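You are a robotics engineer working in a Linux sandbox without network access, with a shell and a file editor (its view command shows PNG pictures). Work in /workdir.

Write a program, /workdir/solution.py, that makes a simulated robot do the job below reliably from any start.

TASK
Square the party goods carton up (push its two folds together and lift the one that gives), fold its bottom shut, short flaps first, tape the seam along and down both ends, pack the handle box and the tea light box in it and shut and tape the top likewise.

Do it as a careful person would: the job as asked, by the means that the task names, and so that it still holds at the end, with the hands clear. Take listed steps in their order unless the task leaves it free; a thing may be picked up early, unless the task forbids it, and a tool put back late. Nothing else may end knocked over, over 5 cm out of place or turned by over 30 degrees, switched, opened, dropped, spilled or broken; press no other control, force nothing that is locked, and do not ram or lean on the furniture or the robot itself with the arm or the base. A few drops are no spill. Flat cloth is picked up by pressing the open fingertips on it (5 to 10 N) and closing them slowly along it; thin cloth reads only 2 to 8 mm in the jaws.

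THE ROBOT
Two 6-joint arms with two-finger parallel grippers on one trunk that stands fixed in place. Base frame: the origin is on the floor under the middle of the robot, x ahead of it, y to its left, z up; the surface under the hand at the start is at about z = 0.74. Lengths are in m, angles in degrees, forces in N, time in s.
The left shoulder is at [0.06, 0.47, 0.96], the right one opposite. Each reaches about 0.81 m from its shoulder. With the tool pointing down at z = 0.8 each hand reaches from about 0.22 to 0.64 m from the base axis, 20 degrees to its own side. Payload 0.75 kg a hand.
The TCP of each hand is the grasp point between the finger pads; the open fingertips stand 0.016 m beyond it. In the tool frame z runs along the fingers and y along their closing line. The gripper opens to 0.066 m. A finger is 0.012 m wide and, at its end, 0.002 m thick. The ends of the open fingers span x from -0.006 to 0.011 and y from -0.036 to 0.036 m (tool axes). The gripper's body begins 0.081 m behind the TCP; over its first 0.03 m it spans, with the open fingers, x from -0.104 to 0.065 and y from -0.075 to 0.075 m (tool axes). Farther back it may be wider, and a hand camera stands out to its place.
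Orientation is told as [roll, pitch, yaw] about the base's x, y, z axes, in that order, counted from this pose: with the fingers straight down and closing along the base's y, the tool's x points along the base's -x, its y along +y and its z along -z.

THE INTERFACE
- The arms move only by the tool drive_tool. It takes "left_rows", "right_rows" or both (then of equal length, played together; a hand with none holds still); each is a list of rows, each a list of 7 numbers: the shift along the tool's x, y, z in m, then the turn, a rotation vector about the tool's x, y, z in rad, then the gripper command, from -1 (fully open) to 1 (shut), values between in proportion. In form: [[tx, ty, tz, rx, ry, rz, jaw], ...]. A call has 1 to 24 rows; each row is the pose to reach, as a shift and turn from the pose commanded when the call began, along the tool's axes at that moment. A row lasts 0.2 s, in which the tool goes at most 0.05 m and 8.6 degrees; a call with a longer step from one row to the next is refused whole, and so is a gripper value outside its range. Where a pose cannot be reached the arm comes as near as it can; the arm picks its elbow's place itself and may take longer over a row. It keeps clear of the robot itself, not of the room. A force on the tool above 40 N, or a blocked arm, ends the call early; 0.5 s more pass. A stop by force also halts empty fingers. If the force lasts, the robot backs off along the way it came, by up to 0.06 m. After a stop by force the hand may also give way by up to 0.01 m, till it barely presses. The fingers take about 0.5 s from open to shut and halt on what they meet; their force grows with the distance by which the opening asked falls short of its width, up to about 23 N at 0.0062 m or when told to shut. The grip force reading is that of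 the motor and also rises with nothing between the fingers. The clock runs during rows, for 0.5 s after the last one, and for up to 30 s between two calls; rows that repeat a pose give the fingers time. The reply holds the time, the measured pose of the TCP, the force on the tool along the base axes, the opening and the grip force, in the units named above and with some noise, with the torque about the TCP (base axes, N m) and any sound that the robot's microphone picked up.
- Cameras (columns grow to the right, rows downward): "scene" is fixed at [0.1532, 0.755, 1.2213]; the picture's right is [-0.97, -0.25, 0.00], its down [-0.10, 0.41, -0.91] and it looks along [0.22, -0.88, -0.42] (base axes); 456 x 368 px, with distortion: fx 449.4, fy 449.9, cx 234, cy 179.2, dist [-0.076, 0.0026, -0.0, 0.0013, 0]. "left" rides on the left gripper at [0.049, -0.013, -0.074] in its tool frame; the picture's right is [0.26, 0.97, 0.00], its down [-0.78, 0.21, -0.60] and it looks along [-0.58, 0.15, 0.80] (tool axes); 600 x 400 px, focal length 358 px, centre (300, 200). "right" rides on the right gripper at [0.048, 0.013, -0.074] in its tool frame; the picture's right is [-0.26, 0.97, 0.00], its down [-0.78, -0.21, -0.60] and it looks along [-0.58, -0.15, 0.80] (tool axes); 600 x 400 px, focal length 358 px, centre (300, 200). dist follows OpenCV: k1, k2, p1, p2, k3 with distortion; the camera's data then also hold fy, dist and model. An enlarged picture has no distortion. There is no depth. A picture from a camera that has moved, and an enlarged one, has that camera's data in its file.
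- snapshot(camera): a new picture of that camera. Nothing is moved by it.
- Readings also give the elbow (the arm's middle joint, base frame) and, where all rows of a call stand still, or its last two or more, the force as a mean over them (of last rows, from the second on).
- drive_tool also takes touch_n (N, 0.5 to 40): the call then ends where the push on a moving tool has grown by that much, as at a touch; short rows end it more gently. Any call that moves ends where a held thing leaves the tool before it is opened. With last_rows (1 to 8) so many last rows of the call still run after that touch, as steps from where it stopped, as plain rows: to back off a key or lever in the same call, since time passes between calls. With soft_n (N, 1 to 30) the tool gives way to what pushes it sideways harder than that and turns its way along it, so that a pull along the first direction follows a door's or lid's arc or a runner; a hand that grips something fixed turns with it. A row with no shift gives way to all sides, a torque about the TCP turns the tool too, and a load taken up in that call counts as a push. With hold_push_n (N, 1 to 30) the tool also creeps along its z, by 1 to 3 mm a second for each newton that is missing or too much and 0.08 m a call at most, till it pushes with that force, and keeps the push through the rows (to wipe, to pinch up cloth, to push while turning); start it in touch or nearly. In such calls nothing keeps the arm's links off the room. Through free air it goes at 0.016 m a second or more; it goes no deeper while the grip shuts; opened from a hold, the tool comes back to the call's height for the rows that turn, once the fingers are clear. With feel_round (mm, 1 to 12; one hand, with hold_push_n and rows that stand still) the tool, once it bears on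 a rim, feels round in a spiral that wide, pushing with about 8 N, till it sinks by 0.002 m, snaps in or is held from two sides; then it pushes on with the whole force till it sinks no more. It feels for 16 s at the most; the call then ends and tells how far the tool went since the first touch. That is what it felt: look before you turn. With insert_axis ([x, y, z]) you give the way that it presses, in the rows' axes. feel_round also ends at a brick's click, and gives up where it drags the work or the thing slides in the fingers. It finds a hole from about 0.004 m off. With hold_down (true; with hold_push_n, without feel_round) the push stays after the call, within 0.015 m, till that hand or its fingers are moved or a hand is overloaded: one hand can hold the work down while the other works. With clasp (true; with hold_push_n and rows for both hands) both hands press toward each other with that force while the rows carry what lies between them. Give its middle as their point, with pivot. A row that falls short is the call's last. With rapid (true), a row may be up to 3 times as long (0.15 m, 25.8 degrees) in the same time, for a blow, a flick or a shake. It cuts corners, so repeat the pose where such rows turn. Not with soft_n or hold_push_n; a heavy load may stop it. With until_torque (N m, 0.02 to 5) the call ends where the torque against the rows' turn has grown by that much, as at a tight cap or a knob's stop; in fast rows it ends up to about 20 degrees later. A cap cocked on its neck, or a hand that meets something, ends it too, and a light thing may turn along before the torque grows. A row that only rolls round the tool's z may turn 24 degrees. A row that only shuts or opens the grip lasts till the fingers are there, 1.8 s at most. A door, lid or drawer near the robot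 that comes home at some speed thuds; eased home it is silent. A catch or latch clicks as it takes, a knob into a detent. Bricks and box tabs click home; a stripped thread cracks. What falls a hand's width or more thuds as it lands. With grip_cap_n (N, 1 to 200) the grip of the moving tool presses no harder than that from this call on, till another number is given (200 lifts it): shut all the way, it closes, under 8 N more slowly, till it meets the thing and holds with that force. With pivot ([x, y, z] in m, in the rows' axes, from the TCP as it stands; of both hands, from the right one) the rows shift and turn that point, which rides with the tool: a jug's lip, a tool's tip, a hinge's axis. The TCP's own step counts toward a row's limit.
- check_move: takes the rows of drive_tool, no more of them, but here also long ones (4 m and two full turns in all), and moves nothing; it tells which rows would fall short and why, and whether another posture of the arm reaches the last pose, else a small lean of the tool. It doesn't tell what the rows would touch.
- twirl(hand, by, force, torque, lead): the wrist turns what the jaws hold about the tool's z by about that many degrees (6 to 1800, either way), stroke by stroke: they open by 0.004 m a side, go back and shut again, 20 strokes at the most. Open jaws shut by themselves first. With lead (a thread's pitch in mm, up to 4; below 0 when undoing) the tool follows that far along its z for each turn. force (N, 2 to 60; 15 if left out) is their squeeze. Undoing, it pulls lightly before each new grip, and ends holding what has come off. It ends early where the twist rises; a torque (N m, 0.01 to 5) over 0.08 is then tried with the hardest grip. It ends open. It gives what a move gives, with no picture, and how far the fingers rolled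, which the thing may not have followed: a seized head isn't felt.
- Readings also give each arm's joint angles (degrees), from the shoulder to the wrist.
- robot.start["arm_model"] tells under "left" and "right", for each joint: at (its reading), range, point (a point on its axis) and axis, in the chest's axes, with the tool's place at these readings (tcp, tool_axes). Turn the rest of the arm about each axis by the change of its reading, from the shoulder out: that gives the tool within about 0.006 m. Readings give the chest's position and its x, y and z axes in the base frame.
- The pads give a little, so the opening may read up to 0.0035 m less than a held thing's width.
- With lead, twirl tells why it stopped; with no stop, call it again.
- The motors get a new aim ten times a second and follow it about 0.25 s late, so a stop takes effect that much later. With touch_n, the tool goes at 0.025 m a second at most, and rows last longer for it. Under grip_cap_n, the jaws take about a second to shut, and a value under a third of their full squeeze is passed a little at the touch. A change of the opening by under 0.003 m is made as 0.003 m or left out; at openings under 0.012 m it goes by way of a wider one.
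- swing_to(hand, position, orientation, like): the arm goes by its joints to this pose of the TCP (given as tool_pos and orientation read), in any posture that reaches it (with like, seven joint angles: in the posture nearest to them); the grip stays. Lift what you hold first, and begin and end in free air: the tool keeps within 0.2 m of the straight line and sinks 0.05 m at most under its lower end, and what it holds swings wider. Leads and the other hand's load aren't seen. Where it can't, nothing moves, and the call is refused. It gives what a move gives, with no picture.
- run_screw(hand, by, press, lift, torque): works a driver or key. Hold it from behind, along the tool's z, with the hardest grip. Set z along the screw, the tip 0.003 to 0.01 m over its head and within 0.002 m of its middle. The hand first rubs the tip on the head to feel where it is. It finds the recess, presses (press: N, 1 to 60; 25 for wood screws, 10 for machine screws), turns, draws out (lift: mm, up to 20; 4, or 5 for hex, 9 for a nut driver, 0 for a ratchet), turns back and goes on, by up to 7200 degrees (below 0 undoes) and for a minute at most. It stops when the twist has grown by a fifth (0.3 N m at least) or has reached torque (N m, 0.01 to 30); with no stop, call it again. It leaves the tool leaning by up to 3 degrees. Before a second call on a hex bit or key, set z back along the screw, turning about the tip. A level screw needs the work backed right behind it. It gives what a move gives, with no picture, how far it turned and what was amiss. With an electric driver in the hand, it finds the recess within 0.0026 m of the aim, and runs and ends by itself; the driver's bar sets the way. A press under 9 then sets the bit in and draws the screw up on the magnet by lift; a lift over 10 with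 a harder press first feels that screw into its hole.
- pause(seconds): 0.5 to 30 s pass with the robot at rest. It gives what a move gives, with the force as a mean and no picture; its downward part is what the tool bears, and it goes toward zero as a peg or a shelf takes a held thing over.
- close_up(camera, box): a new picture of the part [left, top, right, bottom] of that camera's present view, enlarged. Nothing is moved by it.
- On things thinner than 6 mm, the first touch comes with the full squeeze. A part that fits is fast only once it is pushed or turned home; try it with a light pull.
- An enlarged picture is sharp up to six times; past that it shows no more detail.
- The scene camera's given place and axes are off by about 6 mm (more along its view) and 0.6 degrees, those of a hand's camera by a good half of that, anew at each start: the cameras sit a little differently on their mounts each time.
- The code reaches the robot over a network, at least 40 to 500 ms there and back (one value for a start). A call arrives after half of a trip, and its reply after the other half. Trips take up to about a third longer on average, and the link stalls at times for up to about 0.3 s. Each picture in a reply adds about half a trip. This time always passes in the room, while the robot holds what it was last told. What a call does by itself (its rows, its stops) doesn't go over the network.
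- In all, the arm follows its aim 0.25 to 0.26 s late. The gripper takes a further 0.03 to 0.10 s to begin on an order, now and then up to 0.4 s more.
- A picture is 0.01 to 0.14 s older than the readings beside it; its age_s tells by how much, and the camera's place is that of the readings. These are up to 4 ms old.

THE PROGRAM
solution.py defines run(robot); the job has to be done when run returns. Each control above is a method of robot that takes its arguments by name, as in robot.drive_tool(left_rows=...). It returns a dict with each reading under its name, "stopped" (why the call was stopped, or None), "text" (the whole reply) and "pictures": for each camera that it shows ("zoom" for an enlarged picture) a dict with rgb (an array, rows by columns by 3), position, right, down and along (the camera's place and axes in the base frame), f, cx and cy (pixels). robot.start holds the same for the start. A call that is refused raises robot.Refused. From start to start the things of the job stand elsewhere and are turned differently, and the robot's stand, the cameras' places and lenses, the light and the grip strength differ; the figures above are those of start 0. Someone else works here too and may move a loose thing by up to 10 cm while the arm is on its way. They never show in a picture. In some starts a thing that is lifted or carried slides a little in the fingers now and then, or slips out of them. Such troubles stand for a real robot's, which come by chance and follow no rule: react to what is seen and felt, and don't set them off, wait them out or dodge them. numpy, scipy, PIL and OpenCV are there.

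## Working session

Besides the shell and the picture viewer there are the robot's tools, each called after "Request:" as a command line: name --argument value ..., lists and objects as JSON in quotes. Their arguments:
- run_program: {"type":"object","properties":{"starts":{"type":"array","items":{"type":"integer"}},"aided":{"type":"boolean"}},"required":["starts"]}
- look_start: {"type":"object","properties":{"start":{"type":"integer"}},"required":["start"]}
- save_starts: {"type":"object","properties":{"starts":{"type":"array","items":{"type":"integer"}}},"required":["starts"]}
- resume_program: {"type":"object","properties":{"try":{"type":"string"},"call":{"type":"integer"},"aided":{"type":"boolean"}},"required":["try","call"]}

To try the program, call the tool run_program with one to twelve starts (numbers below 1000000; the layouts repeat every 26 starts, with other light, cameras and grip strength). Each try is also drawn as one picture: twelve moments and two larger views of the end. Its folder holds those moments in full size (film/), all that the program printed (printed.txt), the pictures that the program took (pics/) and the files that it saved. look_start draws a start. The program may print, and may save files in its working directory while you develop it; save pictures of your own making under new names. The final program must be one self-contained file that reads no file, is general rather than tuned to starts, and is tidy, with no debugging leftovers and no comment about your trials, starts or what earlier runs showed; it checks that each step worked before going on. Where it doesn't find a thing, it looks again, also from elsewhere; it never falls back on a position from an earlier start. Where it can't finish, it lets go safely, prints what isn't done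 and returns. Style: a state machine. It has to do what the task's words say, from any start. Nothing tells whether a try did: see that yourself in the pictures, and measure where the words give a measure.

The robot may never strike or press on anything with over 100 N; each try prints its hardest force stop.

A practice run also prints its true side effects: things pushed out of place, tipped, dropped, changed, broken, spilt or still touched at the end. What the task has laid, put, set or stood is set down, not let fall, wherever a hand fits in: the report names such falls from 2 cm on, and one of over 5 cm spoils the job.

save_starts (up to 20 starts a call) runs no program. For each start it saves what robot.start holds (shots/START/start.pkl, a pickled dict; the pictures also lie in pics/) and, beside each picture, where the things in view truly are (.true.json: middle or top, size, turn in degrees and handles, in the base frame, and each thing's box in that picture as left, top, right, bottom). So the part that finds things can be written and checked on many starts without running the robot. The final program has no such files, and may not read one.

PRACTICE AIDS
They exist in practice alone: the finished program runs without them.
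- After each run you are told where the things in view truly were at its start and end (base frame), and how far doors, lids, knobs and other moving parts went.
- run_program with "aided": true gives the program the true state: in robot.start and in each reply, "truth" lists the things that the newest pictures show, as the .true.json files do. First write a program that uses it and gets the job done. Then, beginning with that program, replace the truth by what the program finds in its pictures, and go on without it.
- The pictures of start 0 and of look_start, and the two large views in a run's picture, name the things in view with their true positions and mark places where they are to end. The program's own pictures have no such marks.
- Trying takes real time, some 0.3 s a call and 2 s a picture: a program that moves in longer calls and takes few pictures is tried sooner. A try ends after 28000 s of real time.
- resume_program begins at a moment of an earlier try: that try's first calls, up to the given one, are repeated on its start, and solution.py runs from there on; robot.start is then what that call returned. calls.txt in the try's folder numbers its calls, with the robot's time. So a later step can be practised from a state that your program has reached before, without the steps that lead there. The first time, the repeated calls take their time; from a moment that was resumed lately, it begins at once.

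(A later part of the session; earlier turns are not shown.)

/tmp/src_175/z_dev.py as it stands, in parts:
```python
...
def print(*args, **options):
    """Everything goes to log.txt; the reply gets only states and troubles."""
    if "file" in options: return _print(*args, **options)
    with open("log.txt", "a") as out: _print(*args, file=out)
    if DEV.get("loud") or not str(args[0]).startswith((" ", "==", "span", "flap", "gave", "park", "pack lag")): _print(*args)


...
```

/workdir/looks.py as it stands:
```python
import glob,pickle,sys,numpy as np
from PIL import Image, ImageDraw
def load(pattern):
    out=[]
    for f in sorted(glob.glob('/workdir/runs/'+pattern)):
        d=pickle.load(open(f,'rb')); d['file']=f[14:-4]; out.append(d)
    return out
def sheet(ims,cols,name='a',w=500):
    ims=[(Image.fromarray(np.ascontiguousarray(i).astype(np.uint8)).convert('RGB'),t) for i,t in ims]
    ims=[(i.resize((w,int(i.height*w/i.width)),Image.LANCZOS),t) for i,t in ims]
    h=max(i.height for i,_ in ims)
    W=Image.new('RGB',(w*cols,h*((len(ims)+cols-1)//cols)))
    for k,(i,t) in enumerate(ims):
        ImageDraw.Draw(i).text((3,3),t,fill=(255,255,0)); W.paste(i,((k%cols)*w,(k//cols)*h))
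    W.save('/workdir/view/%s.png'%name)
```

View /workdir/view/a.png

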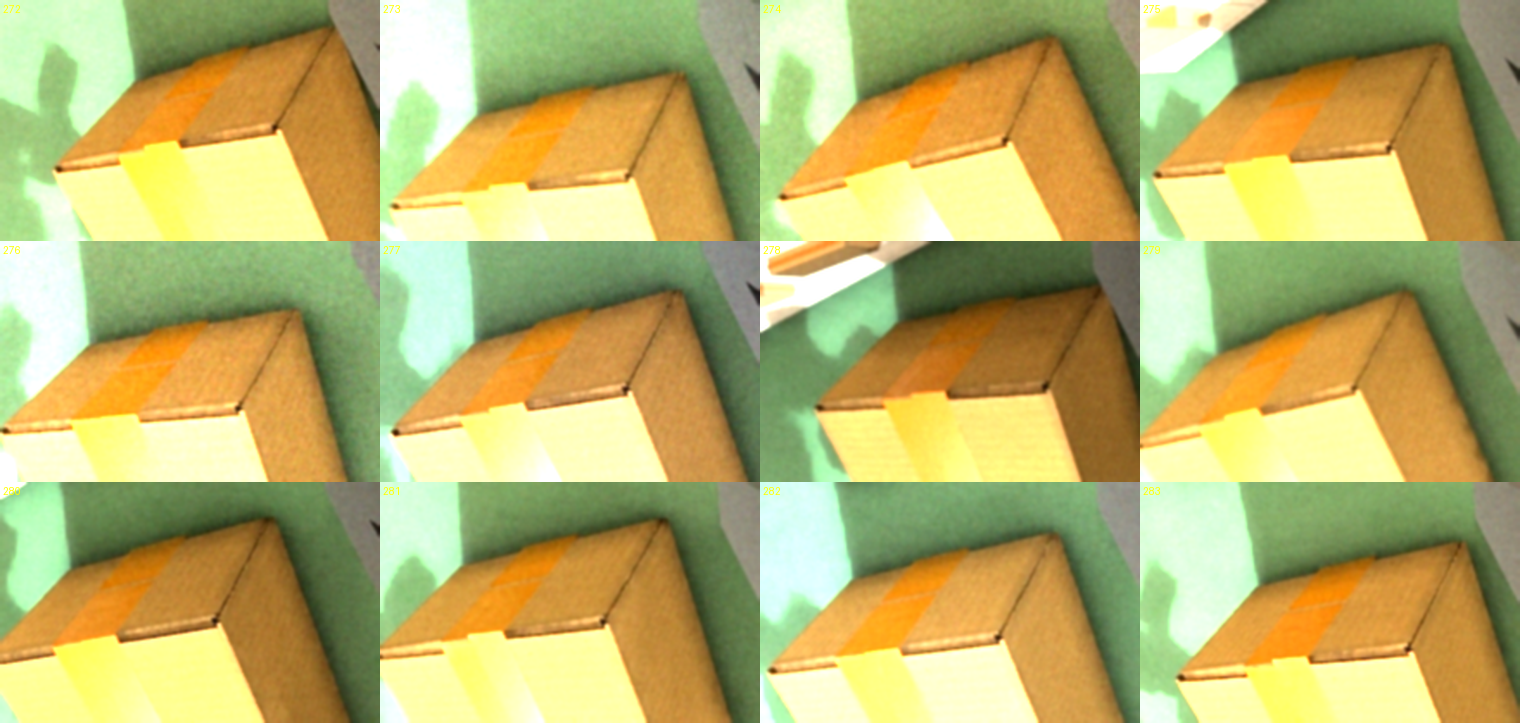

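```bash
cd /workdir; head -5 runs/175_start273/calls.txt | cut -c1-200; grep -n "def take_gun" -B2 -A62 solution.py | sed -n 1,140p
```

```text
1 2.6 s drive_tool
2 2.7 s snapshot
3 3.0 s snapshot
4 8.8 s drive_tool
5 8.9 s snapshot
2345-    # ------------------------------------------------------------------------ taping
2346-
2347:    def take_gun(self):
2348-        """The gun's home is where it was found, or where someone else has since moved it."""
2349-        work, self.after_gun = self.gun_work, "take_gun"
2350-        self.see_gun()
2351-        if self.gun_side != HUB_UP:
2352-            raise Trouble("the tape gun does not lie with its hub up")
2353-        self.gun, trim = work.hover(self.gun, HUB_UP, work.upright)
2354-        if not self.gun_fell and (self.taping is None or self.gun.distance(self.gun_home) > 0.05):
2355-            self.gun_home = self.gun
2356-        self.done.discard("put the tape gun back")
2357-        self.taping = Taping(self.arms, self.eyes, self.carton, self.end, self.rips[self.end])
2358-        work.take(self.gun, trim)
2359-        work.carry_out(self.gun)
2360-        work.lying, self.gun, self.after_gun = None, self.gun_home, "check_tape"
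2361-        return "tape_far_end"
2362-
2363-    def tape_far_end(self):
2364-        """Tapes up the far wall and on to the seam, till the tape holds the flaps for the left hand."""
2365-        taping = self.taping
2366-        taping.line_up()
2367-        taping.wall("far", taping.far_wall)
2368-        taping.over_far_edge()
2369-        if not taping.rips["top"] and taping.rips["far"] <= 3:
2370-            raise Trouble("the tape has not stuck on the seam")
2371-        return "tape_seam"
2372-
2373-    def tape_seam(self):
2374-        self.work.lift_left()
2375-        self.work.watch_from_left(self.carton, TOP[self.end])
2376-        self.taping.watch(self.eyes.roller_on_top)
2377-        self.taping.roll_to(0.025, self.eyes.roller_on_top)
2378-        self.work.steady(self.carton, TOP[self.end])
2379-        self.taping.roll_to(0.085)
2380-        return "tape_near_end"
2381-
2382-    def tape_near_end(self):
2383-        self.taping.off_near_edge()
2384-        self.taping.wall("near", self.taping.near_wall)
2385-        self.taping.cut()
2386-        self.work.lift_left()
2387-        return "return_gun"
2388-
2389-    def return_gun(self):
2390-        """Lays the gun down at its home; should that fail, it is laid in the open, to be slid home from there."""
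2391-        spot, self.gun = self.gun, in_the_open(self.gun_home, self.gun_home.yaw)
2392-        self.gun_work.carry_back(spot)
2393-        self.gun_work.put_back(spot, self.taping.roller)
2394-        self.gun = spot
2395-        return "check_gun_home"
2396-
2397-    def gun_at(self, place):
2398-        return self.gun.distance(place) < 0.03 and abs(wrap(self.gun.yaw - place.yaw)) < 15
2399-
2400-    def check_gun_home(self):
2401-        if self.visited("fetch_gun") + 2 * self.visited("failed fetch") >= MOST_FETCHES:
2402-            return self.after_gun
2403-        self.see_gun()
2404-        if self.gun_side != HUB_UP or not self.gun_at(self.gun_home):
2405-            return "fetch_gun"
2406-        return "gun_is_home"
2407-
2408-    def fetch_gun(self):
2409-        """Makes one move toward getting the gun home. The look from afar is rough, so it looks from close by first."""
```

```bash
cd /workdir; cat > /tmp/packed.py <<'E'
import sys,glob; sys.path.insert(0,'/workdir')
import numpy as np
from PIL import Image
from looks import sheet
for d in sorted(glob.glob('/workdir/runs/%s_start*'%sys.argv[1])):
    fs=sorted(glob.glob(d+'/pics/*.png'),key=lambda f:int(f.split('/')[-1].split('_')[0]))
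    print(d[-3:],' '.join(f.split('/')[-1][:-4].replace('_left','l').replace('_right','r').replace('_scene','s') for f in fs[len(fs)*4//10:len(fs)*8//10])[:420])
E
python3 /tmp/packed.py 175 | head -3; sed -n '/def pack(self)/,/def break_short/p' solution.py
```

```text
272 318l 320l 322l 328l 333l 335l 337l 339l 342l 344l 347l 349l 351l 353l 355l 398r 399s 402l 403r 404s 406l 407r 409l 412l 413r 414s 430l 431r 433l 434r 435s 445l 446r 447s 456l 457r 458s 460l 461r 462s 464l 465s 469l 475l 480l 499l 502l 503r 504s 506l 507s 512l 515l 535l 538l 539r 540s 557l 558r 559s 571l 572r 573s 575l 576r 577s 590l 591r 592s 609l 610r
273 316l 318l 320l 322l 324l 326l 328l 335l 341l 343l 345l 348l 350l 352l 354l 356l 358l 401r 402s 405l 406r 407s 409l 410r 412l 415l 416r 417s 433l 434r 436l 437r 438s 449l 450r 451s 464l 465r 466s 468l 469r 470s 472l 473s 480l 485l 505l 508l 509r 510s 512l 513s 519l 523l 529l 535l 553l 556l 557r 558s 576l 577r 578s 590l 591r 592s 594l 595r 596s 609l 610r 611s 629l
274 296l 298l 302l 304l 306l 308l 310l 312l 314l 357r 358s 361l 362r 363s 365l 366r 368l 371l 372r 373s 389l 390r 392l 393r 394s 404l 405r 406s 416l 417r 418s 420l 421r 422s 424l 425s 429l 432l 450l 453l 454r 455s 457l 458s 465l 471l 490l 493l 494r 495s 512l 513r 514s 526l 527r 528s 530l 531r 532s 541l 542r 543s 560l 561r 562s 577r
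    def pack(self):
        name = self.to_pack()[0]
        carton, place = self.see_standing(UPRIGHT).place, self.see_box(name)
        self.visits[self.end, name] += 1
        grasp = packing_grasp(name, place, DOUBT) or (self.visited(name) < 3 and packing_grasp(name, place))
        if not grasp:
            self.park(name)
            self.visits[self.end, name] = 0
            return "pack"
        self.box_work.pick(name, place, grasp)
        self.box_work.pack(carton, PACKING_LEAN if len(self.to_pack()) == 2 else -PACKING_LEAN)
        return "check_packed"

    def check_packed(self):
        name = self.to_pack()[0]
        self.box_work.look_into(self.carton)
        if self.eyes.packed(name, self.carton):
            self.done.add("pack the " + name)
        return "pack" if self.to_pack() else "break_short_flaps"

    # ------------------------------------------------------------------------ when something goes wrong

    def free_hands(self):
        """Sets down what the hands hold, but for a gun that is already over the carton, and lifts them clear.

        While the right hand is still to take the gun, the left one stays on the flaps and renews its press.
        """
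        self.box_work.set_down()
        self.gun_work.lay_down()
        if self.failed in FETCHING_STATES and self.after_gun == "take_gun":
            self.work.press()
            self.arms.retreat(("right",))
        elif self.failed not in GUN_STATES or not holds_gun(self.arms):
            self.arms.retreat()
        elif self.failed != "return_gun":
            self.taping.withdraw()
            self.arms.retreat(("left",))

    def recover(self):
        """Frees the hands and names the state that takes the failed one up again."""
        self.free_hands()
        self.visits[self.end, "failed fetch"] += self.failed == "fetch_gun"
        if self.failed in GUN_STATES and holds_gun(self.arms):
            return "return_gun"
        if self.failed in GUN_STATES + FETCHING_STATES:
            self.gun_fell = True
            return "check_gun_home"
        return RESUMING.get(self.failed, self.failed)

    def give_up(self):
        with contextlib.suppress(Trouble):
            self.free_hands()
        if self.failed in GUN_STATES and holds_gun(self.arms):
            self.return_gun()
        self.arms.retreat()
        return None


GUN_STATES = ("tape_far_end", "tape_seam", "tape_near_end", "return_gun")
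FETCHING_STATES = ("take_gun", "check_gun_home", "fetch_gun")
RESUMING = {"square_up": "place_blank", "stand_up": "check_standing", "crease_short_flaps": "check_short_flaps",
            "force_long_flap": "turn_for_taping", "fold_long_flaps": "turn_for_taping", "turn_over": "check_turned",
            "pack": "check_packed"}


def run(robot):
    Job(robot).run()
```

```bash
cd /workdir; cat > /tmp/packed.py <<'E'
import sys,glob; sys.path.insert(0,'/workdir')
import numpy as np
from PIL import Image
from looks import sheet
ims=[]
for d in sorted(glob.glob('/workdir/runs/%s_start*'%sys.argv[1])):
    fs=sorted(glob.glob(d+'/pics/*.png'),key=lambda f:int(f.split('/')[-1].split('_')[0]))
    cams=''.join(f.split('_')[-1][0] for f in fs)
    k=cams.rfind('ls'); 
    # first 'lrs' after the last 'ls' look
    j=cams.find('lrs',k+2)
    ims.append((np.array(Image.open(fs[j-1]).convert('RGB')),d[-3:]+' '+fs[j-1].split('/')[-1]))
sheet(ims,4,'a',380)
E
python3 /tmp/packed.py 175; sed -n '/def fetch_gun/,/def check_tape/p' solution.py; sed -n '/^class GunWork/,/^class Taping/p' solution.py
```

```text
    def fetch_gun(self):
        """Makes one move toward getting the gun home. The look from afar is rough, so it looks from close by first."""
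        work, side = self.gun_work, self.gun_side
        if side == ON_EDGE:
            work.tip_over(self.gun)
            return "check_gun_home"
        goal = self.gun_home if side == HUB_UP else in_the_open(self.gun_home, self.gun_home.yaw + 180)
        if side == HUB_DOWN and self.gun.distance(goal) < 0.06 and abs(wrap(self.gun.yaw - goal.yaw)) < 40:
            work.turn_over(*work.hover(self.gun._replace(yaw=self.gun.yaw % 360), side, work.upright))
            return "check_gun_home"
        grasp = work.sliding_grasp(self.gun, side)
        if grasp:
            self.gun, trim = work.hover(self.gun, side, grasp)
            if side == HUB_UP and self.gun_at(goal):
                self.arms.move(right=grasp(self.gun, 0.16))
                return "gun_is_home"
        if grasp and work.sliding_grasp(self.gun, side):
            work.slide(self.gun, trim, grasp, goal)
            self.gun = goal
        else:
            work.draw_out(self.gun)
        return "check_gun_home"

    def gun_is_home(self):
        self.done.add("put the tape gun back")
        self.gun_fell = False
        return self.after_gun

    def see_bare_ends(self):
        """The end walls that lack tape; where they cannot be seen, those on which too little was heard to stick."""
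        for rise in (0, 0.04):
            self.work.watch_ends(self.carton, TOP[self.end] + rise)
            with contextlib.suppress(Unseen):
                return self.eyes.bare_ends(self.carton, self.end)
        return [wall for wall in END_WALLS if self.rips[self.end][wall] < 3]

    def check_tape(self):
class GunWork:
    """The moves that the right hand makes with the tape gun."""

    def __init__(self, arms, eyes):
        self.arms, self.eyes = arms, eyes
        self.lying = None

    @staticmethod
    def on_arc(gun, angle, rise=0.0, jaw=SHUT, roll=180):
        """The hand at the handle of the gun, which is tipped up by angle about its nose.

        The hand is turned if the wrist needs it, and close to the robot's frame it leans away from that.
        """
        handle = gun.point(*GUN_GRIP)
        away = np.interp(handle[0], (0.25, 0.295), (15, 0))
        yaw = max(gun.yaw, azimuth_of(handle - SHOULDER["right"]) + 9 + away / 3)
        tilt = angle / 3 - away * max(0, 1 - angle / 45)
        along = GUN_NOSE * (1 - cosd(angle)) - GUN_GRIP[2] * sind(angle)
        z = GUN_NOSE * sind(angle) + GUN_GRIP[2] * cosd(angle)
        return Pose(Place(*handle[:2], yaw).point(along, 0, TABLE + z + rise), leaning(yaw + 180, tilt, roll), jaw)

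    def upright(self, gun, rise, jaw=OPEN):
        return self.on_arc(gun, 0, rise, jaw)

    @staticmethod
    def sliding_grasp(gun, side):
        """The way for the hand to take a lying gun's handle close to the roll, but clear of the plate, if any."""
        for roll in (0, 180):
            def grasp(place, rise, jaw=OPEN, roll=roll):
                point = place.point(-0.1 if side == HUB_UP else -0.128, GUN_GRIP[1], TABLE + GUN_GRIP[2])
                return leaning_in(point, leaning(place.yaw + 180, 0, roll), rise, jaw)

            poses = [grasp(gun._replace(yaw=gun.yaw + doubt), rise) for doubt in (-8, 8) for rise in (0, 0.16)]
            if within_reach("right", *poses) and grasp(gun, 0).p[0] > NEAREST:
                return grasp
        return None

    def draw_out(self, gun):
        """Presses on the roll of a gun whose handle is out of reach and draws it toward the open table."""
        arms = self.arms
        start = vec(max(gun.x, NEAREST + 0.012), gun.y, TABLE + 2 * GUN_GRIP[2] + TIP[2])
        way = 0.12 * unit((OPEN_TABLE - start) * (1, 1, 0))

        def finger(share, rise):
            return shifted(leaning_in(start + share * way, leaning(0, 0, 90), 0, SHUT), rise * UP)

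        if start[0] - gun.x > 0.045 or not within_reach("right", finger(0, 0.1), finger(0, 0), finger(1, 0.1)):
            raise Trouble("the tape gun is out of reach")
        arms.swing(right=finger(0, 0.1))
        arms.move(right=finger(0, 0.03))
        for rise in np.arange(0.012, -0.04, -0.004):
            arms.move(right=finger(0, rise), step=0.01)
            if arms.force("right")[2] > 15:
                break
        arms.move(right=[finger(share, rise - 0.003 * share) for share in np.linspace(0, 1, 7)], step=0.012)
        arms.move(right=[finger(1, 0.03), finger(1, 0.1)], step=0.02)

    def hover(self, gun, side, grasp):
        """Looks at the lying gun from just over its handle; returns where it lies and the correction of the aim."""
        arms = self.arms
        arms.swing(right=grasp(gun, 0.16))
        for _ in range(4):
            arms.move(right=grasp(gun, 0.09))
            trim = arms.settle(right=grasp(gun, 0.09))["right"]
            before, gun = gun, self.eyes.gun_below(gun, side)
            if before.distance(gun) < 0.015:
                break
        return gun, trim

    def grip_handle(self, gun, trim, grasp):
        arms = self.arms
        arms.move(right=[shifted(grasp(gun, rise), trim) for rise in (0.05, 0.002)], step=0.015)
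        arms.grip("right", SHUT, hold=6, grip_cap_n=LOOSE_GRIP)
        check_gun(arms)

    def take(self, gun, trim):
        """Lifts the handle, so that the gun swings down in the loose grip, and then the whole gun."""
        arms = self.arms
        self.grip_handle(gun, trim, self.upright)
        self.lying = gun
        arms.move(right=[shifted(self.on_arc(gun, angle, 0.006), trim) for angle in range(5, 51, 5)],
                  step=0.015, hold=0)
        arms.grip("right", SHUT, grip_cap_n=200)
        arms.move(right=shifted(self.on_arc(gun, 60, 0.07), vec(-0.03, 0, 0)), step=0.02, turn=4)
        check_gun(arms)

    def put_back(self, gun, roller=ROLLER_IN_HAND, steep=58, roll=180):
        """Sets the gun's nose on the table and lowers the handle; roller tells how far it hangs out of the hand."""
        arms = self.arms
        slide = np.clip(math.hypot(roller[0], roller[2]) - (GUN_ROLLER - GUN_GRIP)[0], -0.03, 0.03)
        gun = Place(*gun.point(-slide)[:2], gun.yaw)
        arms.move(right=shifted(self.on_arc(gun, steep, 0.07, roll=roll), vec(-0.03, 0, 0)), step=0.025, turn=5)
        check_gun(arms)
        arms.move(right=self.on_arc(gun, steep, roll=roll), step=0.015, hold=0)
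        try:
            arms.move(right=[self.on_arc(gun, angle, 0.002 if angle else -0.002, roll=roll)
                             for angle in np.linspace(steep, 0, 10)[1:]], step=0.015, hold=2, grip_cap_n=LIGHT_GRIP)
        except Trouble:
            if arms.pose("right").p[2] > TABLE + GUN_GRIP[2] + 0.025:
                raise
        self.let_go()

    def let_go(self):
        self.arms.grip("right", OPEN, grip_cap_n=200)
        self.lying, hand = None, self.arms.command["right"]
        self.arms.move(right=drawn_in("right", shifted(hand, -0.14 * hand.R[:, 2])), step=0.025)

    def lay_down(self):
        """Lays a gun that the hand has just lifted where it was taken."""
        lying, self.lying = self.lying, None
        if lying and holds_gun(self.arms):
            self.put_back(lying)

    def slide(self, gun, trim, grasp, goal):
        """Slides the lying gun toward goal by its handle, as far as the wrist allows; it turns in the open."""
        goal = goal._replace(yaw=gun.yaw + wrap(goal.yaw - gun.yaw))
        stops = [gun, *[in_the_open(goal, end.yaw) for end in (gun, goal) if abs(goal.yaw - gun.yaw) > 30], goal]
        path = [shifted(grasp(gun, 0.002, SHUT), trim)]
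        for (start, end), share in itertools.product(zip(stops, stops[1:]), np.linspace(0, 1, 13)[1:]):
            pose = shifted(grasp(start.toward(end, share), 0.002, SHUT), trim / 2)
            if len(path) > 1 and not within_reach("right", path[-1], pose):
                break
            path.append(pose)
        self.grip_handle(gun, trim, grasp)
        self.arms.grip("right", SHUT, grip_cap_n=200)
        self.arms.move(right=path, step=0.012, turn=4)
        self.let_go()

    def tip_over(self, gun):
        """Pushes a gun that stands on its edge at the top of its roll, so that it comes to lie with the hub up.

        The push rises as the roll does, for fingers that rub it downward make it slide instead.
        """
        for roll in (90, -90):
            path = [leaning_in(gun.point(0, across, TABLE + z), leaning(gun.yaw, 0, roll), rise, jaw_for(0.024))
                    for across, z, rise in ((0.07, 0.073, 0.15), (0.07, 0.073, 0), (-0.05, 0.14, 0), (0, 0.14, 0.1))]
            if within_reach("right", *path):
                self.arms.swing(right=path[0])
                self.arms.move(right=path[1:], step=0.012)
                return
        raise Trouble("the tape gun is out of reach")

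    def turn_over(self, gun, trim):
        """Lifts a gun that lies with its hub down and lays it down the other way."""
        self.take(gun, trim)
        self.put_back(gun._replace(yaw=gun.yaw % 360 - 180), steep=74, roll=0)

    def turn(self, start, end):
        """Turns the gun between two yaws while it hangs plumb, so that its weight stays steady in the fingers."""
        yaws = np.linspace(max(start, LEAST_YAW), max(end, LEAST_YAW), 2 + int(abs(end - start) / 20))
        self.arms.move(right=[hanging(yaw) for yaw in yaws], step=0.025, turn=5)

    def carry_out(self, gun):
        """Takes the gun toward the carton and lets it swing plumb under the skewed hand."""
        self.turn(gun.yaw, TAPING_YAW)
        self.arms.move(right=SKEWED, turn=5)
        self.arms.grip("right", SHUT, hold=4, grip_cap_n=LIGHT_GRIP)
        self.arms.grip("right", SHUT, grip_cap_n=200)
        self.arms.move(right=RAISED, step=0.025)

    def carry_back(self, gun):
        """Takes the gun from wherever the hand has it to over the table, turned for being laid down."""
        hand = self.arms.pose("right")
        yaw = min(wrap(azimuth_of(hand.R[:, 1]) - 60) + 150, TAPING_YAW)
        if yaw < 200:
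            self.arms.grip("right", SHUT, grip_cap_n=200)
        elif hand.p[1] > SKEWED.p[1] + 0.05:
            self.arms.move(right=RAISED, step=0.025, turn=5)
        self.turn(yaw, gun.yaw)


class Taping:
```

View /workdir/view/a.png

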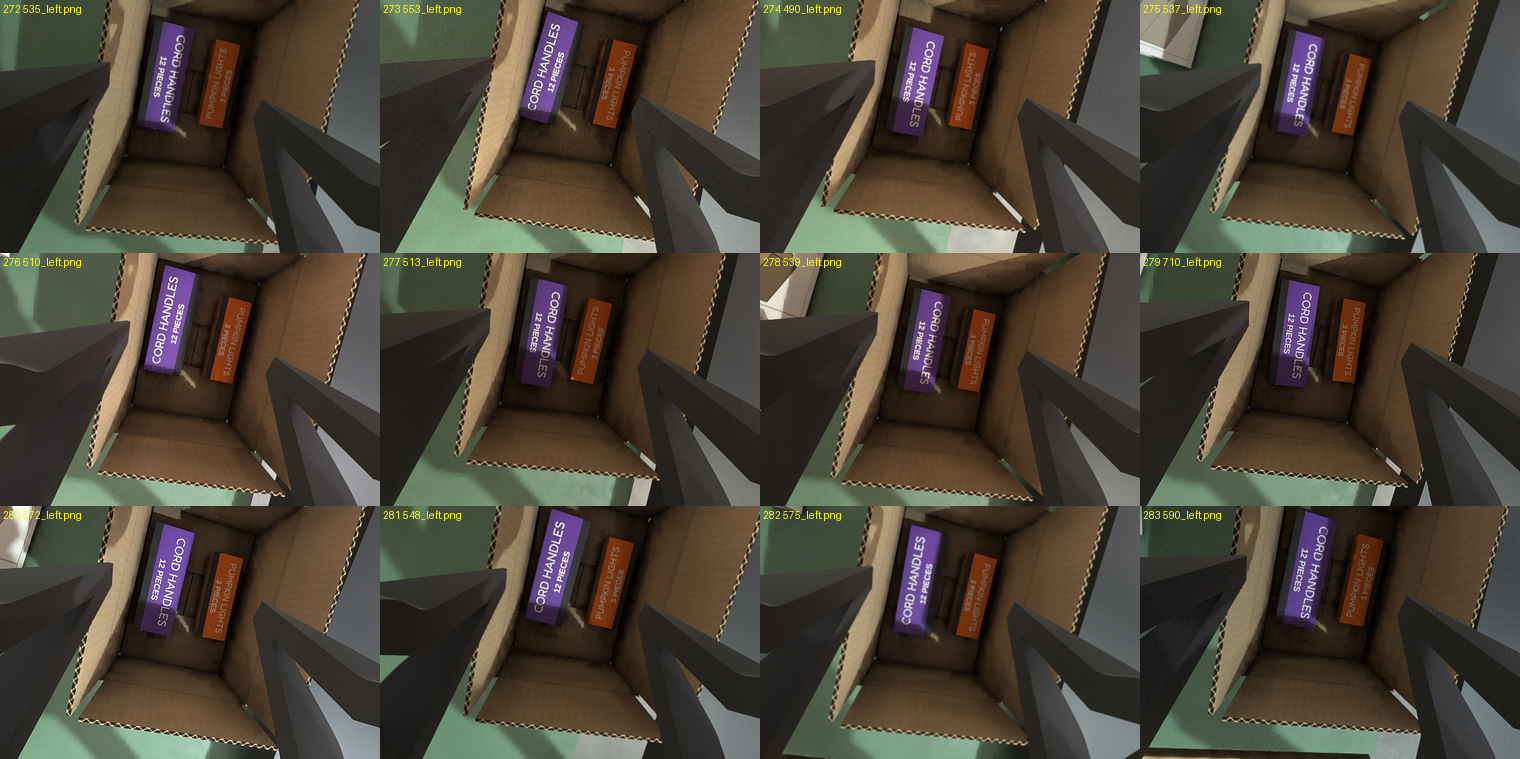

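```bash
cd /workdir; ls runs/175_start273/pics/*.png | xargs -n1 basename | sed 's/.png//' | tr '\n' ' ' | cut -c1-2400 | fold -w 200; ls runs/175_start273/film; grep -n "def press" -A22 solution.py; grep -n "def hold" -A14 solution.py | head -60;  grep -n "def leaning_in" -A16 solution.py; grep -n "def within_reach" -A16 solution.py; grep -n "def swing" -A32 solution.py
```

```text
000_left 000_right 000_scene 002_right 003_scene 006_left 007_right 008_scene 013_left 016_left 031_left 032_right 033_scene 037_left 043_left 059_left 060_right 061_scene 064_left 065_right 066_scene
 082_left 083_right 084_scene 114_left 115_right 116_scene 131_left 132_right 133_scene 135_left 136_right 137_scene 156_left 157_right 158_scene 172_left 173_right 174_scene 176_left 177_right 178_sc
ene 188_left 189_right 190_scene 208_left 209_right 210_scene 226_right 227_scene 228_left 230_right 231_scene 236_right 250_right 251_scene 257_right 258_scene 265_right 274_right 275_scene 277_right
 278_scene 280_right 281_scene 283_right 284_scene 290_right 307_left 310_left 312_left 314_left 316_left 318_left 320_left 322_left 324_left 326_left 328_left 335_left 341_left 343_left 345_left 348_
left 350_left 352_left 354_left 356_left 358_left 401_right 402_scene 405_left 406_right 407_scene 409_left 410_right 412_left 415_left 416_right 417_scene 433_left 434_right 436_left 437_right 438_sc
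ene 449_left 450_right 451_scene 464_left 465_right 466_scene 468_left 469_right 470_scene 472_left 473_scene 480_left 485_left 505_left 508_left 509_right 510_scene 512_left 513_scene 519_left 523_le
ft 529_left 535_left 553_left 556_left 557_right 558_scene 576_left 577_right 578_scene 590_left 591_right 592_scene 594_left 595_right 596_scene 609_left 610_right 611_scene 629_left 630_right 631_sc
ene 647_right 648_scene 649_left 651_right 652_scene 655_right 670_left 672_left 676_left 678_left 680_left 682_left 684_left 686_left 688_left 690_left 696_left 701_left 706_left 708_left 711_left 71
3_left 715_left 717_left 719_left 721_left 723_left 768_right 769_scene 772_left 773_right 774_scene 776_left 777_right 779_left 
00_0s.png
01_77s.png
02_184s.png
03_283s.png
04_431s.png
05_585s.png
06_744s.png
07_817s.png
08_948s.png
09_1005s.png
10_1159s.png
11_1252s.png
1070:        def press(index):
1071-            arms.move(**{hand: pushing(hand, path[index], -push[hand] * UP) for hand, path in paths.items()},
1072-                      step=0.015)
1073-            for hand in paths:
1074-                push[hand] += np.clip(0.4 * (PRESS - arms.force(hand)[2]), -5, 5)
1075-
1076-        arms.swing(**{hand: shifted(path[0], 0.12 * UP) for hand, path in paths.items()})
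1077-        arms.move(**{hand: shifted(path[0], 0.015 * UP) for hand, path in paths.items()})
1078-        for _ in range(8):
1079-            press(0)
1080-            if all(arms.force(hand)[2] > 0.7 * PRESS for hand in paths):
1081-                break
1082-        for index in range(1, steps + 1):
1083-            press(index)
1084-        arms.move(**{hand: shifted(path[-1], 0.03 * UP) for hand, path in paths.items()}, step=0.015)
1085-        arms.move(**{hand: shifted(path[-1], 0.12 * UP) for hand, path in paths.items()})
1086-        return True
1087-
1088-    @staticmethod
1089:    def pressing_path(hand, places, along):
1090-        """The most upright hand that reaches a spot of the blank at all of its places, if any does."""
1091-        across = float(np.clip(min(place.point(along)[0] for place in places) - 0.35, -0.09, 0.04))
1092-        points = [place.point(along, across, TABLE + 0.012) for place in places]
1093-        lean = azimuth_of(SHOULDER[hand] - np.mean(points, axis=0))
1094-        for tilt in (5, 15, 23, 30):
1095-            path = [tip_at(point, leaning(lean, tilt), SHUT) for point in points]
1096-            if within_reach(hand, shifted(path[0], 0.12 * UP), *path, shifted(path[-1], 0.12 * UP)):
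1097-                return path
1098-        return None
1099-
1100-    def raise_fold(self, blank, opening):
1101-        """Pushes the two folds together and lifts the right one, till the carton lies open on its side.
1102-
1103-        That fold gives only when its upper layer is pushed. So the right hand, leaning outward,
1104-        stands on its outer finger, and the opening sets the height of the inner one.
1105-        """
1106-        arms = self.arms
1107-        along = heading(blank.yaw)
1108-        jaws = {"left": SHUT, "right": jaw_for(opening)}
1109-        axes = {hand: leaning(blank.yaw + 90 - 90 * SIDE[hand], 29, -90 * SIDE[hand]) for hand in HANDS}
1110-        inner = {"left": TIP, "right": TIP + vec(0, opening / 2, 0)}
1111-        standing = {"left": TABLE, "right": TABLE + opening * sind(29)}
--
1322:        def pressing(hand, tilt):
1323-            while stretch(hand, finger(hand, 152 - tilt, 0.05, tilt)) > 0.59:
1324-                tilt += 2
1325-            return pushing(hand, finger(hand, 152 - tilt, 0.05, tilt), 9 * SIDE[hand] * heading(carton.yaw) - 3 * UP)
1326-
1327-        arms.swing(**{hand: shifted(finger(hand, 5, 0.06, 25), 0.09 * UP) for hand in HANDS})
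1328-        arms.both(lambda hand: finger(hand, 5, 0.065, 25))
1329-        arms.both(lambda hand: [finger(hand, 58, 0.055, 25), finger(hand, 80, 0.048, 22)], step=0.015, hold=0)
1330-        for sway in (0, -0.008, -0.016, 0.008, 0.016, -0.012, -0.024, 0):
1331-            arms.both(lambda hand: pushing(hand, finger(hand, 108, 0.045, 18, sway), -8 * UP), step=0.008, hold=2)
1332-            if max(arms.tip(hand)[2] for hand in HANDS) < rim - 0.006:
1333-                break
1334-        else:
1335-            raise Trouble("the short flaps do not pass the rim")
1336-        arms.both(lambda hand: [finger(hand, 125, 0.045, 10), finger(hand, 140, 0.045, 8)], step=0.015, hold=0)
1337-        for lean in (0, 13, -13, 0):
1338-            arms.both(lambda hand: pressing(hand, lean * SIDE[hand] if lean else 5), step=0.012, turn=4, hold=3)
1339-        arms.both(lambda hand: [finger(hand, angle, 0.045, 6) for angle in (135, 110, 85)]
1340-                  + [shifted(finger(hand, 85, 0.04, 5), 0.04 * UP), shifted(finger(hand, 85, 0.03, 25), 0.12 * UP)],
1341-                  step=0.02)
1342-
1343-    def force_long_flap(self, hand, carton, rim):
1344-        """Pushes one long flap past its first resistance, while the other hand backs the opposite wall."""
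--
1406:    def press(self):
1407-        self.arms.move(left=self.pressing, step=0.01)
1408-
1409-    def lift_left(self):
1410-        """Takes the left hand off the carton's top and to the side."""
1411-        lifted = drawn_in("left", shifted(self.arms.pose("left", OPEN), 0.025 * UP))
1412-        self.arms.move(left=[lifted, shifted(lifted, vec(0.02, 0.2, 0.04))], step=0.025)
1413-
1414-    def watch_from_left(self, carton, top):
1415-        """Turns the left hand's camera on the carton's top from the side, clear of the gun's way."""
1416-        self.arms.swing(left=sighting("left", carton.point(-0.015, 0, top), leaning(86, 60, 180), 0.37, 21))
1417-
1418-    def watch_ends(self, carton, top):
1419-        """Turns the left hand's camera on the near end wall and the right hand's on the far one."""
1420-        near, far = (carton.point(along, 0, top - 0.03) for along in (HALF_LENGTH, -HALF_LENGTH))
1421-        self.arms.swing(left=drawn_in("left", sighting("left", near, leaning(60, 60, -90), 0.34, 37)),
1422-                        right=drawn_in("right", sighting("right", far, leaning(-130, 25, -105), 0.38, 37)))
1423-
1424-    def steady(self, carton, top):
1425-        """Presses on the left flap from the side, clear of the seam, so that the carton does not slide."""
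1426-        arms = self.arms
1427-
1428-        def fingers(across, height):
1384:    def hold_seam(self, carton, top):
1385-        """Brings the left hand down astride the near end of the seam, taking the left flap along."""
1386-        arms = self.arms
1387-
1388-        def astride(across, height):
1389-            return leant_in(carton.point(0.078, across, top + height), carton.yaw - 22, 30, 0)
1390-
1391-        arms.swing(left=astride(-0.05, 0.10))
1392-        arms.move(left=astride(-0.04, 0.06))
1393-        trim = arms.settle(axes=(1, 1, 0), left=astride(-0.04, 0.06))["left"]
1394-        arms.move(left=[shifted(astride(*stage), trim) for stage in ((-0.02, 0.04), (-0.008, 0.025), (0, 0.008))],
1395-                  step=0.012)
1396-        self.bear_down(shifted(astride(0, 0), trim))
1397-
1398-    def bear_down(self, pose):
--
1540:    def holds(self):
1541-        return self.name is not None and 0.03 < self.arms.width("left") < BOX_SIZES[self.name][1] + 0.006
1542-
1543-    def check_grip(self):
1544-        if not self.holds():
1545-            raise Dropped(f"the {self.name} is not in the hand")
1546-
1547-    def release(self, jaw=OPEN):
1548-        self.arms.grip("left", jaw)
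1549-        self.name = None
1550-
1551-    def put(self, place, grasp):
1552-        """Sets the held box down on the table."""
1553-        arms, name = self.arms, self.name
1554-        arms.swing(left=grasp_pose(name, place, grasp, 0.1, SHUT), step=0.025, turn=6)
--
1671:def holds_gun(arms):
1672-    return 0.018 < arms.width("right") < 0.03
1673-
1674-
1675-def check_gun(arms):
1676-    if not holds_gun(arms):
1677-        raise Dropped("the tape gun is not in the hand")
1678-
1679-
1680-class GunWork:
1681-    """The moves that the right hand makes with the tape gun."""
1682-
1683-    def __init__(self, arms, eyes):
1684-        self.arms, self.eyes = arms, eyes
1685-        self.lying = None
1658:def leaning_in(point, axes, rise, jaw):
1659-    """A hand at point, drawn back by rise; far out it leans toward the open table, for its reach and the walls."""
1660-    inward = (OPEN_TABLE - point) * (1, 1, 0)
1661-    tilt = np.interp(np.linalg.norm(inward), (0.15, 0.33), (0, 28))
1662-    axes = turned(math.radians(tilt) * np.cross(UP, unit(inward))) @ axes
1663-    return Pose(point + 0.018 * abs(axes[2, 1]) * UP - rise * axes[:, 2], axes, jaw)
1664-
1665-
1666-def in_the_open(home, yaw):
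1667-    """A place for the gun where it can turn all the way round."""
1668-    return Place(OPEN_TABLE[0], float(np.clip(home.y, -0.55, -0.47)), yaw)
1669-
1670-
1671-def holds_gun(arms):
1672-    return 0.018 < arms.width("right") < 0.03
1673-
1674-
193:def within_reach(hand, *poses):
194-    """Whether the arm takes all these poses with something to spare."""
195-    postures = [posture(hand, pose, 4) for pose in poses]
196-    return (all(q is not None and q[4] > 12 for q in postures)
197-            and all(stretch(hand, pose) < 0.596 for pose in poses)
198-            and all(np.abs(a - b).max() < 120 for a, b in zip(postures, postures[1:])))
199-
200-
201-def drawn_in(hand, pose):
202-    """The pose, brought level toward the shoulder as far as is needed to reach it."""
203-    toward = unit((SHOULDER[hand] - pose.p) * (1, 1, 0))
204-    poses = [shifted(pose, distance * toward) for distance in np.arange(0, 0.15, 0.005)]
205-    return next((near for near in poses if stretch(hand, near) < 0.598), poses[-1])
206-
207-
208-def sighting(hand, target, axes, distance, off):
209-    """The open hand with target at distance from its camera, off the fingers' direction by that angle."""
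327:    def swing(self, left=None, right=None, step=0.035, turn=7.0):
328-        """Goes by the joints to a pose for each hand that is given."""
329-        goals = {hand: goal for hand, goal in zip(HANDS, (left, right)) if goal is not None}
330-        ends = {}
331-        for hand, goal in goals.items():
332-            start, end = posture(hand, self.command[hand], -10), posture(hand, goal)
333-            if start is None:
334-                start = np.delete(self.readings[hand + "_joint angles"], 2)
335-            if end is None:
336-                raise Trouble(f"the {hand} hand cannot reach {goal.p.round(3)}")
337-            ends[hand] = start, end
338-        for count in itertools.count(2):
339-            paths = {hand: [Pose(*forward(hand, start + (end - start) * share), goals[hand].jaw)
340-                            for share in np.linspace(0, 1, count + 1)] for hand, (start, end) in ends.items()}
341-            if all(np.linalg.norm(b.p - a.p) < step and math.degrees(np.linalg.norm(rotvec(a.R.T @ b.R))) < turn
342-                   for path in paths.values() for a, b in zip(path, path[1:])):
343-                break
344-        self.move(**{hand: path[1:] for hand, path in paths.items()}, step=step, turn=turn)
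345-
346-    def settle(self, axes=(1, 1, 1), tolerance=0.0015, **goals):
347-        """Corrects the commands till the hands read where they should; returns the corrections."""
348-        for _ in range(4):
349-            errors = {hand: (goal.p - self.pose(hand).p) * axes for hand, goal in goals.items()}
350-            if all(np.abs(error).max() < tolerance for error in errors.values()):
351-                break
352-            self.move(**{hand: shifted(self.command[hand], np.clip(error, -0.012, 0.012))
353-                         for hand, error in errors.items()})
354-        return {hand: self.command[hand].p - goal.p for hand, goal in goals.items()}
355-
356-    def grip(self, hand, jaw, hold=3, **options):
357-        self.move(**{hand: self.command[hand]._replace(jaw=jaw)}, hold=hold, **options)
358-
359-    def retreat(self, hands=HANDS):
```

```bash
cd /workdir; python3 - <<'E'
import sys; sys.path.insert(0,'/workdir')
import numpy as np, json
from PIL import Image
from looks import sheet
d='runs/175_start273/pics/'
names='230_right 236_right 250_right 251_scene 257_right 258_scene 265_right 274_right 275_scene 277_right 278_scene 283_right'.split()
sheet([(np.array(Image.open(d+n+'.png').convert('RGB')),n) for n in names],4,'a',380)
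for n in names:
    if 'right' in n:
        j=json.load(open(d+n+'.json')); print(n,np.round(j['position'],3),np.round(j['along'],2))
E
sed -n 218,280p runs/175_start273/calls.txt | awk '{printf "%s:%s:%s  ",$1,$2,substr($4,1,5)}'; echo; sed -n '/def see_gun/,/^    def /p' solution.py; sed -n '/    def retreat/,/^class/p' solution.py | head -40; grep -n "^OPEN_TABLE\|^NEAREST\|^WORK\|^TAPING_\|^HOME\|^REST" solution.py
```

```text
230_right [ 0.294 -0.145  1.148] [ 0.31 -0.71 -0.63]
236_right [ 0.431 -0.534  0.933] [-0.59  0.05 -0.8 ]
250_right [ 0.294 -0.137  1.141] [ 0.31 -0.72 -0.62]
257_right [ 0.345 -0.094  1.139] [ 0.3  -0.72 -0.62]
265_right [ 0.339 -0.564  0.936] [ 0.57 -0.05 -0.82]
274_right [ 0.294 -0.136  1.139] [ 0.31 -0.72 -0.62]
277_right [ 0.437 -0.09   1.094] [-0.02 -0.79 -0.62]
283_right [ 0.433 -0.1    1.095] [-0.02 -0.79 -0.62]
218:382.6:drive  219:384.2:drive  220:389.0:drive  221:389.8:swing  222:394.8:drive  223:394.9:snaps  224:395.2:snaps  225:404.7:drive  226:405.9:drive  227:406.9:drive  228:407.9:drive  229:409.0:drive  230:410.0:drive  231:410.1:snaps  232:412.6:drive  233:417.6:drive  234:419.1:drive  235:422.5:drive  236:425.1:drive  237:427.1:drive  238:430.4:drive  239:430.5:snaps  240:430.7:snaps  241:436.9:drive  242:437.0:snaps  243:437.2:snaps  244:445.1:drive  245:445.2:snaps  246:445.4:snaps  247:448.2:drive  248:448.3:snaps  249:448.5:snaps  250:453.0:drive  251:454.2:drive  252:455.3:drive  253:456.3:drive  254:457.3:drive  255:457.4:snaps  256:460.0:drive  257:465.0:drive  258:469.6:drive  259:471.0:drive  260:473.1:drive  261:478.6:drive  262:484.0:drive  263:487.6:drive  264:489.0:drive  265:490.6:drive  266:492.0:drive  267:494.2:drive  268:497.2:drive  269:499.1:drive  270:499.2:snaps  271:500.7:drive  272:503.3:drive  273:503.4:snaps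  274:504.9:drive  275:505.0:snaps  276:506.2:drive  277:506.3:snaps  278:507.4:drive  279:507.5:snaps  280:508.6:drive  
    def see_gun(self):
        """Looks where the gun should be. A fallen one is looked for all about, and then looked at squarely."""
        def look(target, azimuth):
            self.gun, self.gun_side = self.see(target, lambda: self.eyes.gun(self.gun_fell), ("right",), azimuth)

        target = self.gun.point(-0.03, z=TABLE) if self.gun else GUN_AREA
        for target, azimuth in [(target, -125), *FALLING_AREAS * self.gun_fell]:
            with contextlib.suppress(Unseen):
                look(target, azimuth)
                if self.gun_fell and np.linalg.norm(self.gun.point(z=TABLE) - target) > 0.1:
                    look(self.gun.point(-0.03, z=TABLE), -125 if self.gun.y < -0.38 else 100)
                return self.gun
        self.gun_fell = True
        raise Unseen("the tape gun is not seen")

    def see_box(self, name):
    def retreat(self, hands=HANDS):
        """Lets go, draws the hands back along their fingers and lifts them clear of everything on the table."""
        for hand in hands:
            if self.width(hand) < 0.064 and self.width(hand) > 0.001:
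                self.grip(hand, OPEN, grip_cap_n=200)
        for rise in (0.0, 0.1, 0.2, 0.3):
            goals = {}
            for hand in hands:
                pose = self.pose(hand, self.command[hand].jaw)
                back = shifted(pose, min(0.1, 1.08 - pose.p[2]) * UP if rise else -0.04 * pose.R[:, 2])
                back = drawn_in(hand, back)
                if pose.p[2] < 1.05 and posture(hand, back) is not None:
                    goals[hand] = back
            if goals:
                self.move(**goals, step=0.02)
        self.swing(**{hand: RESTING[hand] for hand in hands})
        for hand in hands:
            self.name_pose(hand)

    def name_pose(self, hand):
        """Gives the robot the commanded pose outright, since a stop by force shifts the one that rows count from."""
        p, axes, _ = self.command[hand]
        orientation = Rotation.from_matrix(axes @ TOOL_DOWN).as_euler("xyz", degrees=True)
        self.call("swing_to", hand=hand, position=p.tolist(), orientation=orientation.tolist(),
                  like=list(self.readings[hand + "_joint angles"]))


# ---------------------------------------------------------------------------- pictures

# Each colour as (log red/green, log blue/green) from grey, and how far it spreads along and across that.
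COLOURS = {"mat": ((-0.25, -0.24), 0.10, 0.08), "card": ((0.22, -0.38), 0.11, 0.08),
           "tape": ((0.42, -0.88), 0.2, 0.1), "orange": ((0.74, -0.85), 0.3, 0.11),
           "purple": ((0.38, 0.62), 0.25, 0.12), "blue": ((-0.5, 0.38), 0.22, 0.12),
           "grey": ((0.03, -0.01), 0.09, 0.08)}


def colour_shares(rgb):
    """How much each pixel looks like each colour, with grey split into "light" and "dark", as on the robot."""
    level = np.log(cv2.GaussianBlur(rgb.astype(np.float32), (0, 0), 0.7) + 4)
    chroma = level[..., [0, 2]] - level[..., [1]]
158:RESTING = {hand: Pose(vec(0.30, 0.30 * SIDE[hand], 1.20), leaning(100 * SIDE[hand], 18), OPEN) for hand in HANDS}
1654:OPEN_TABLE = vec(0.42, -0.52, 0)
1655:NEAREST = 0.235  # The robot's own frame keeps the fingers from coming nearer at the table's height.
2081:WORK = {"bottom": Place(0.395, -0.045, 90), "top": Place(0.365, -0.045, 90)}
```

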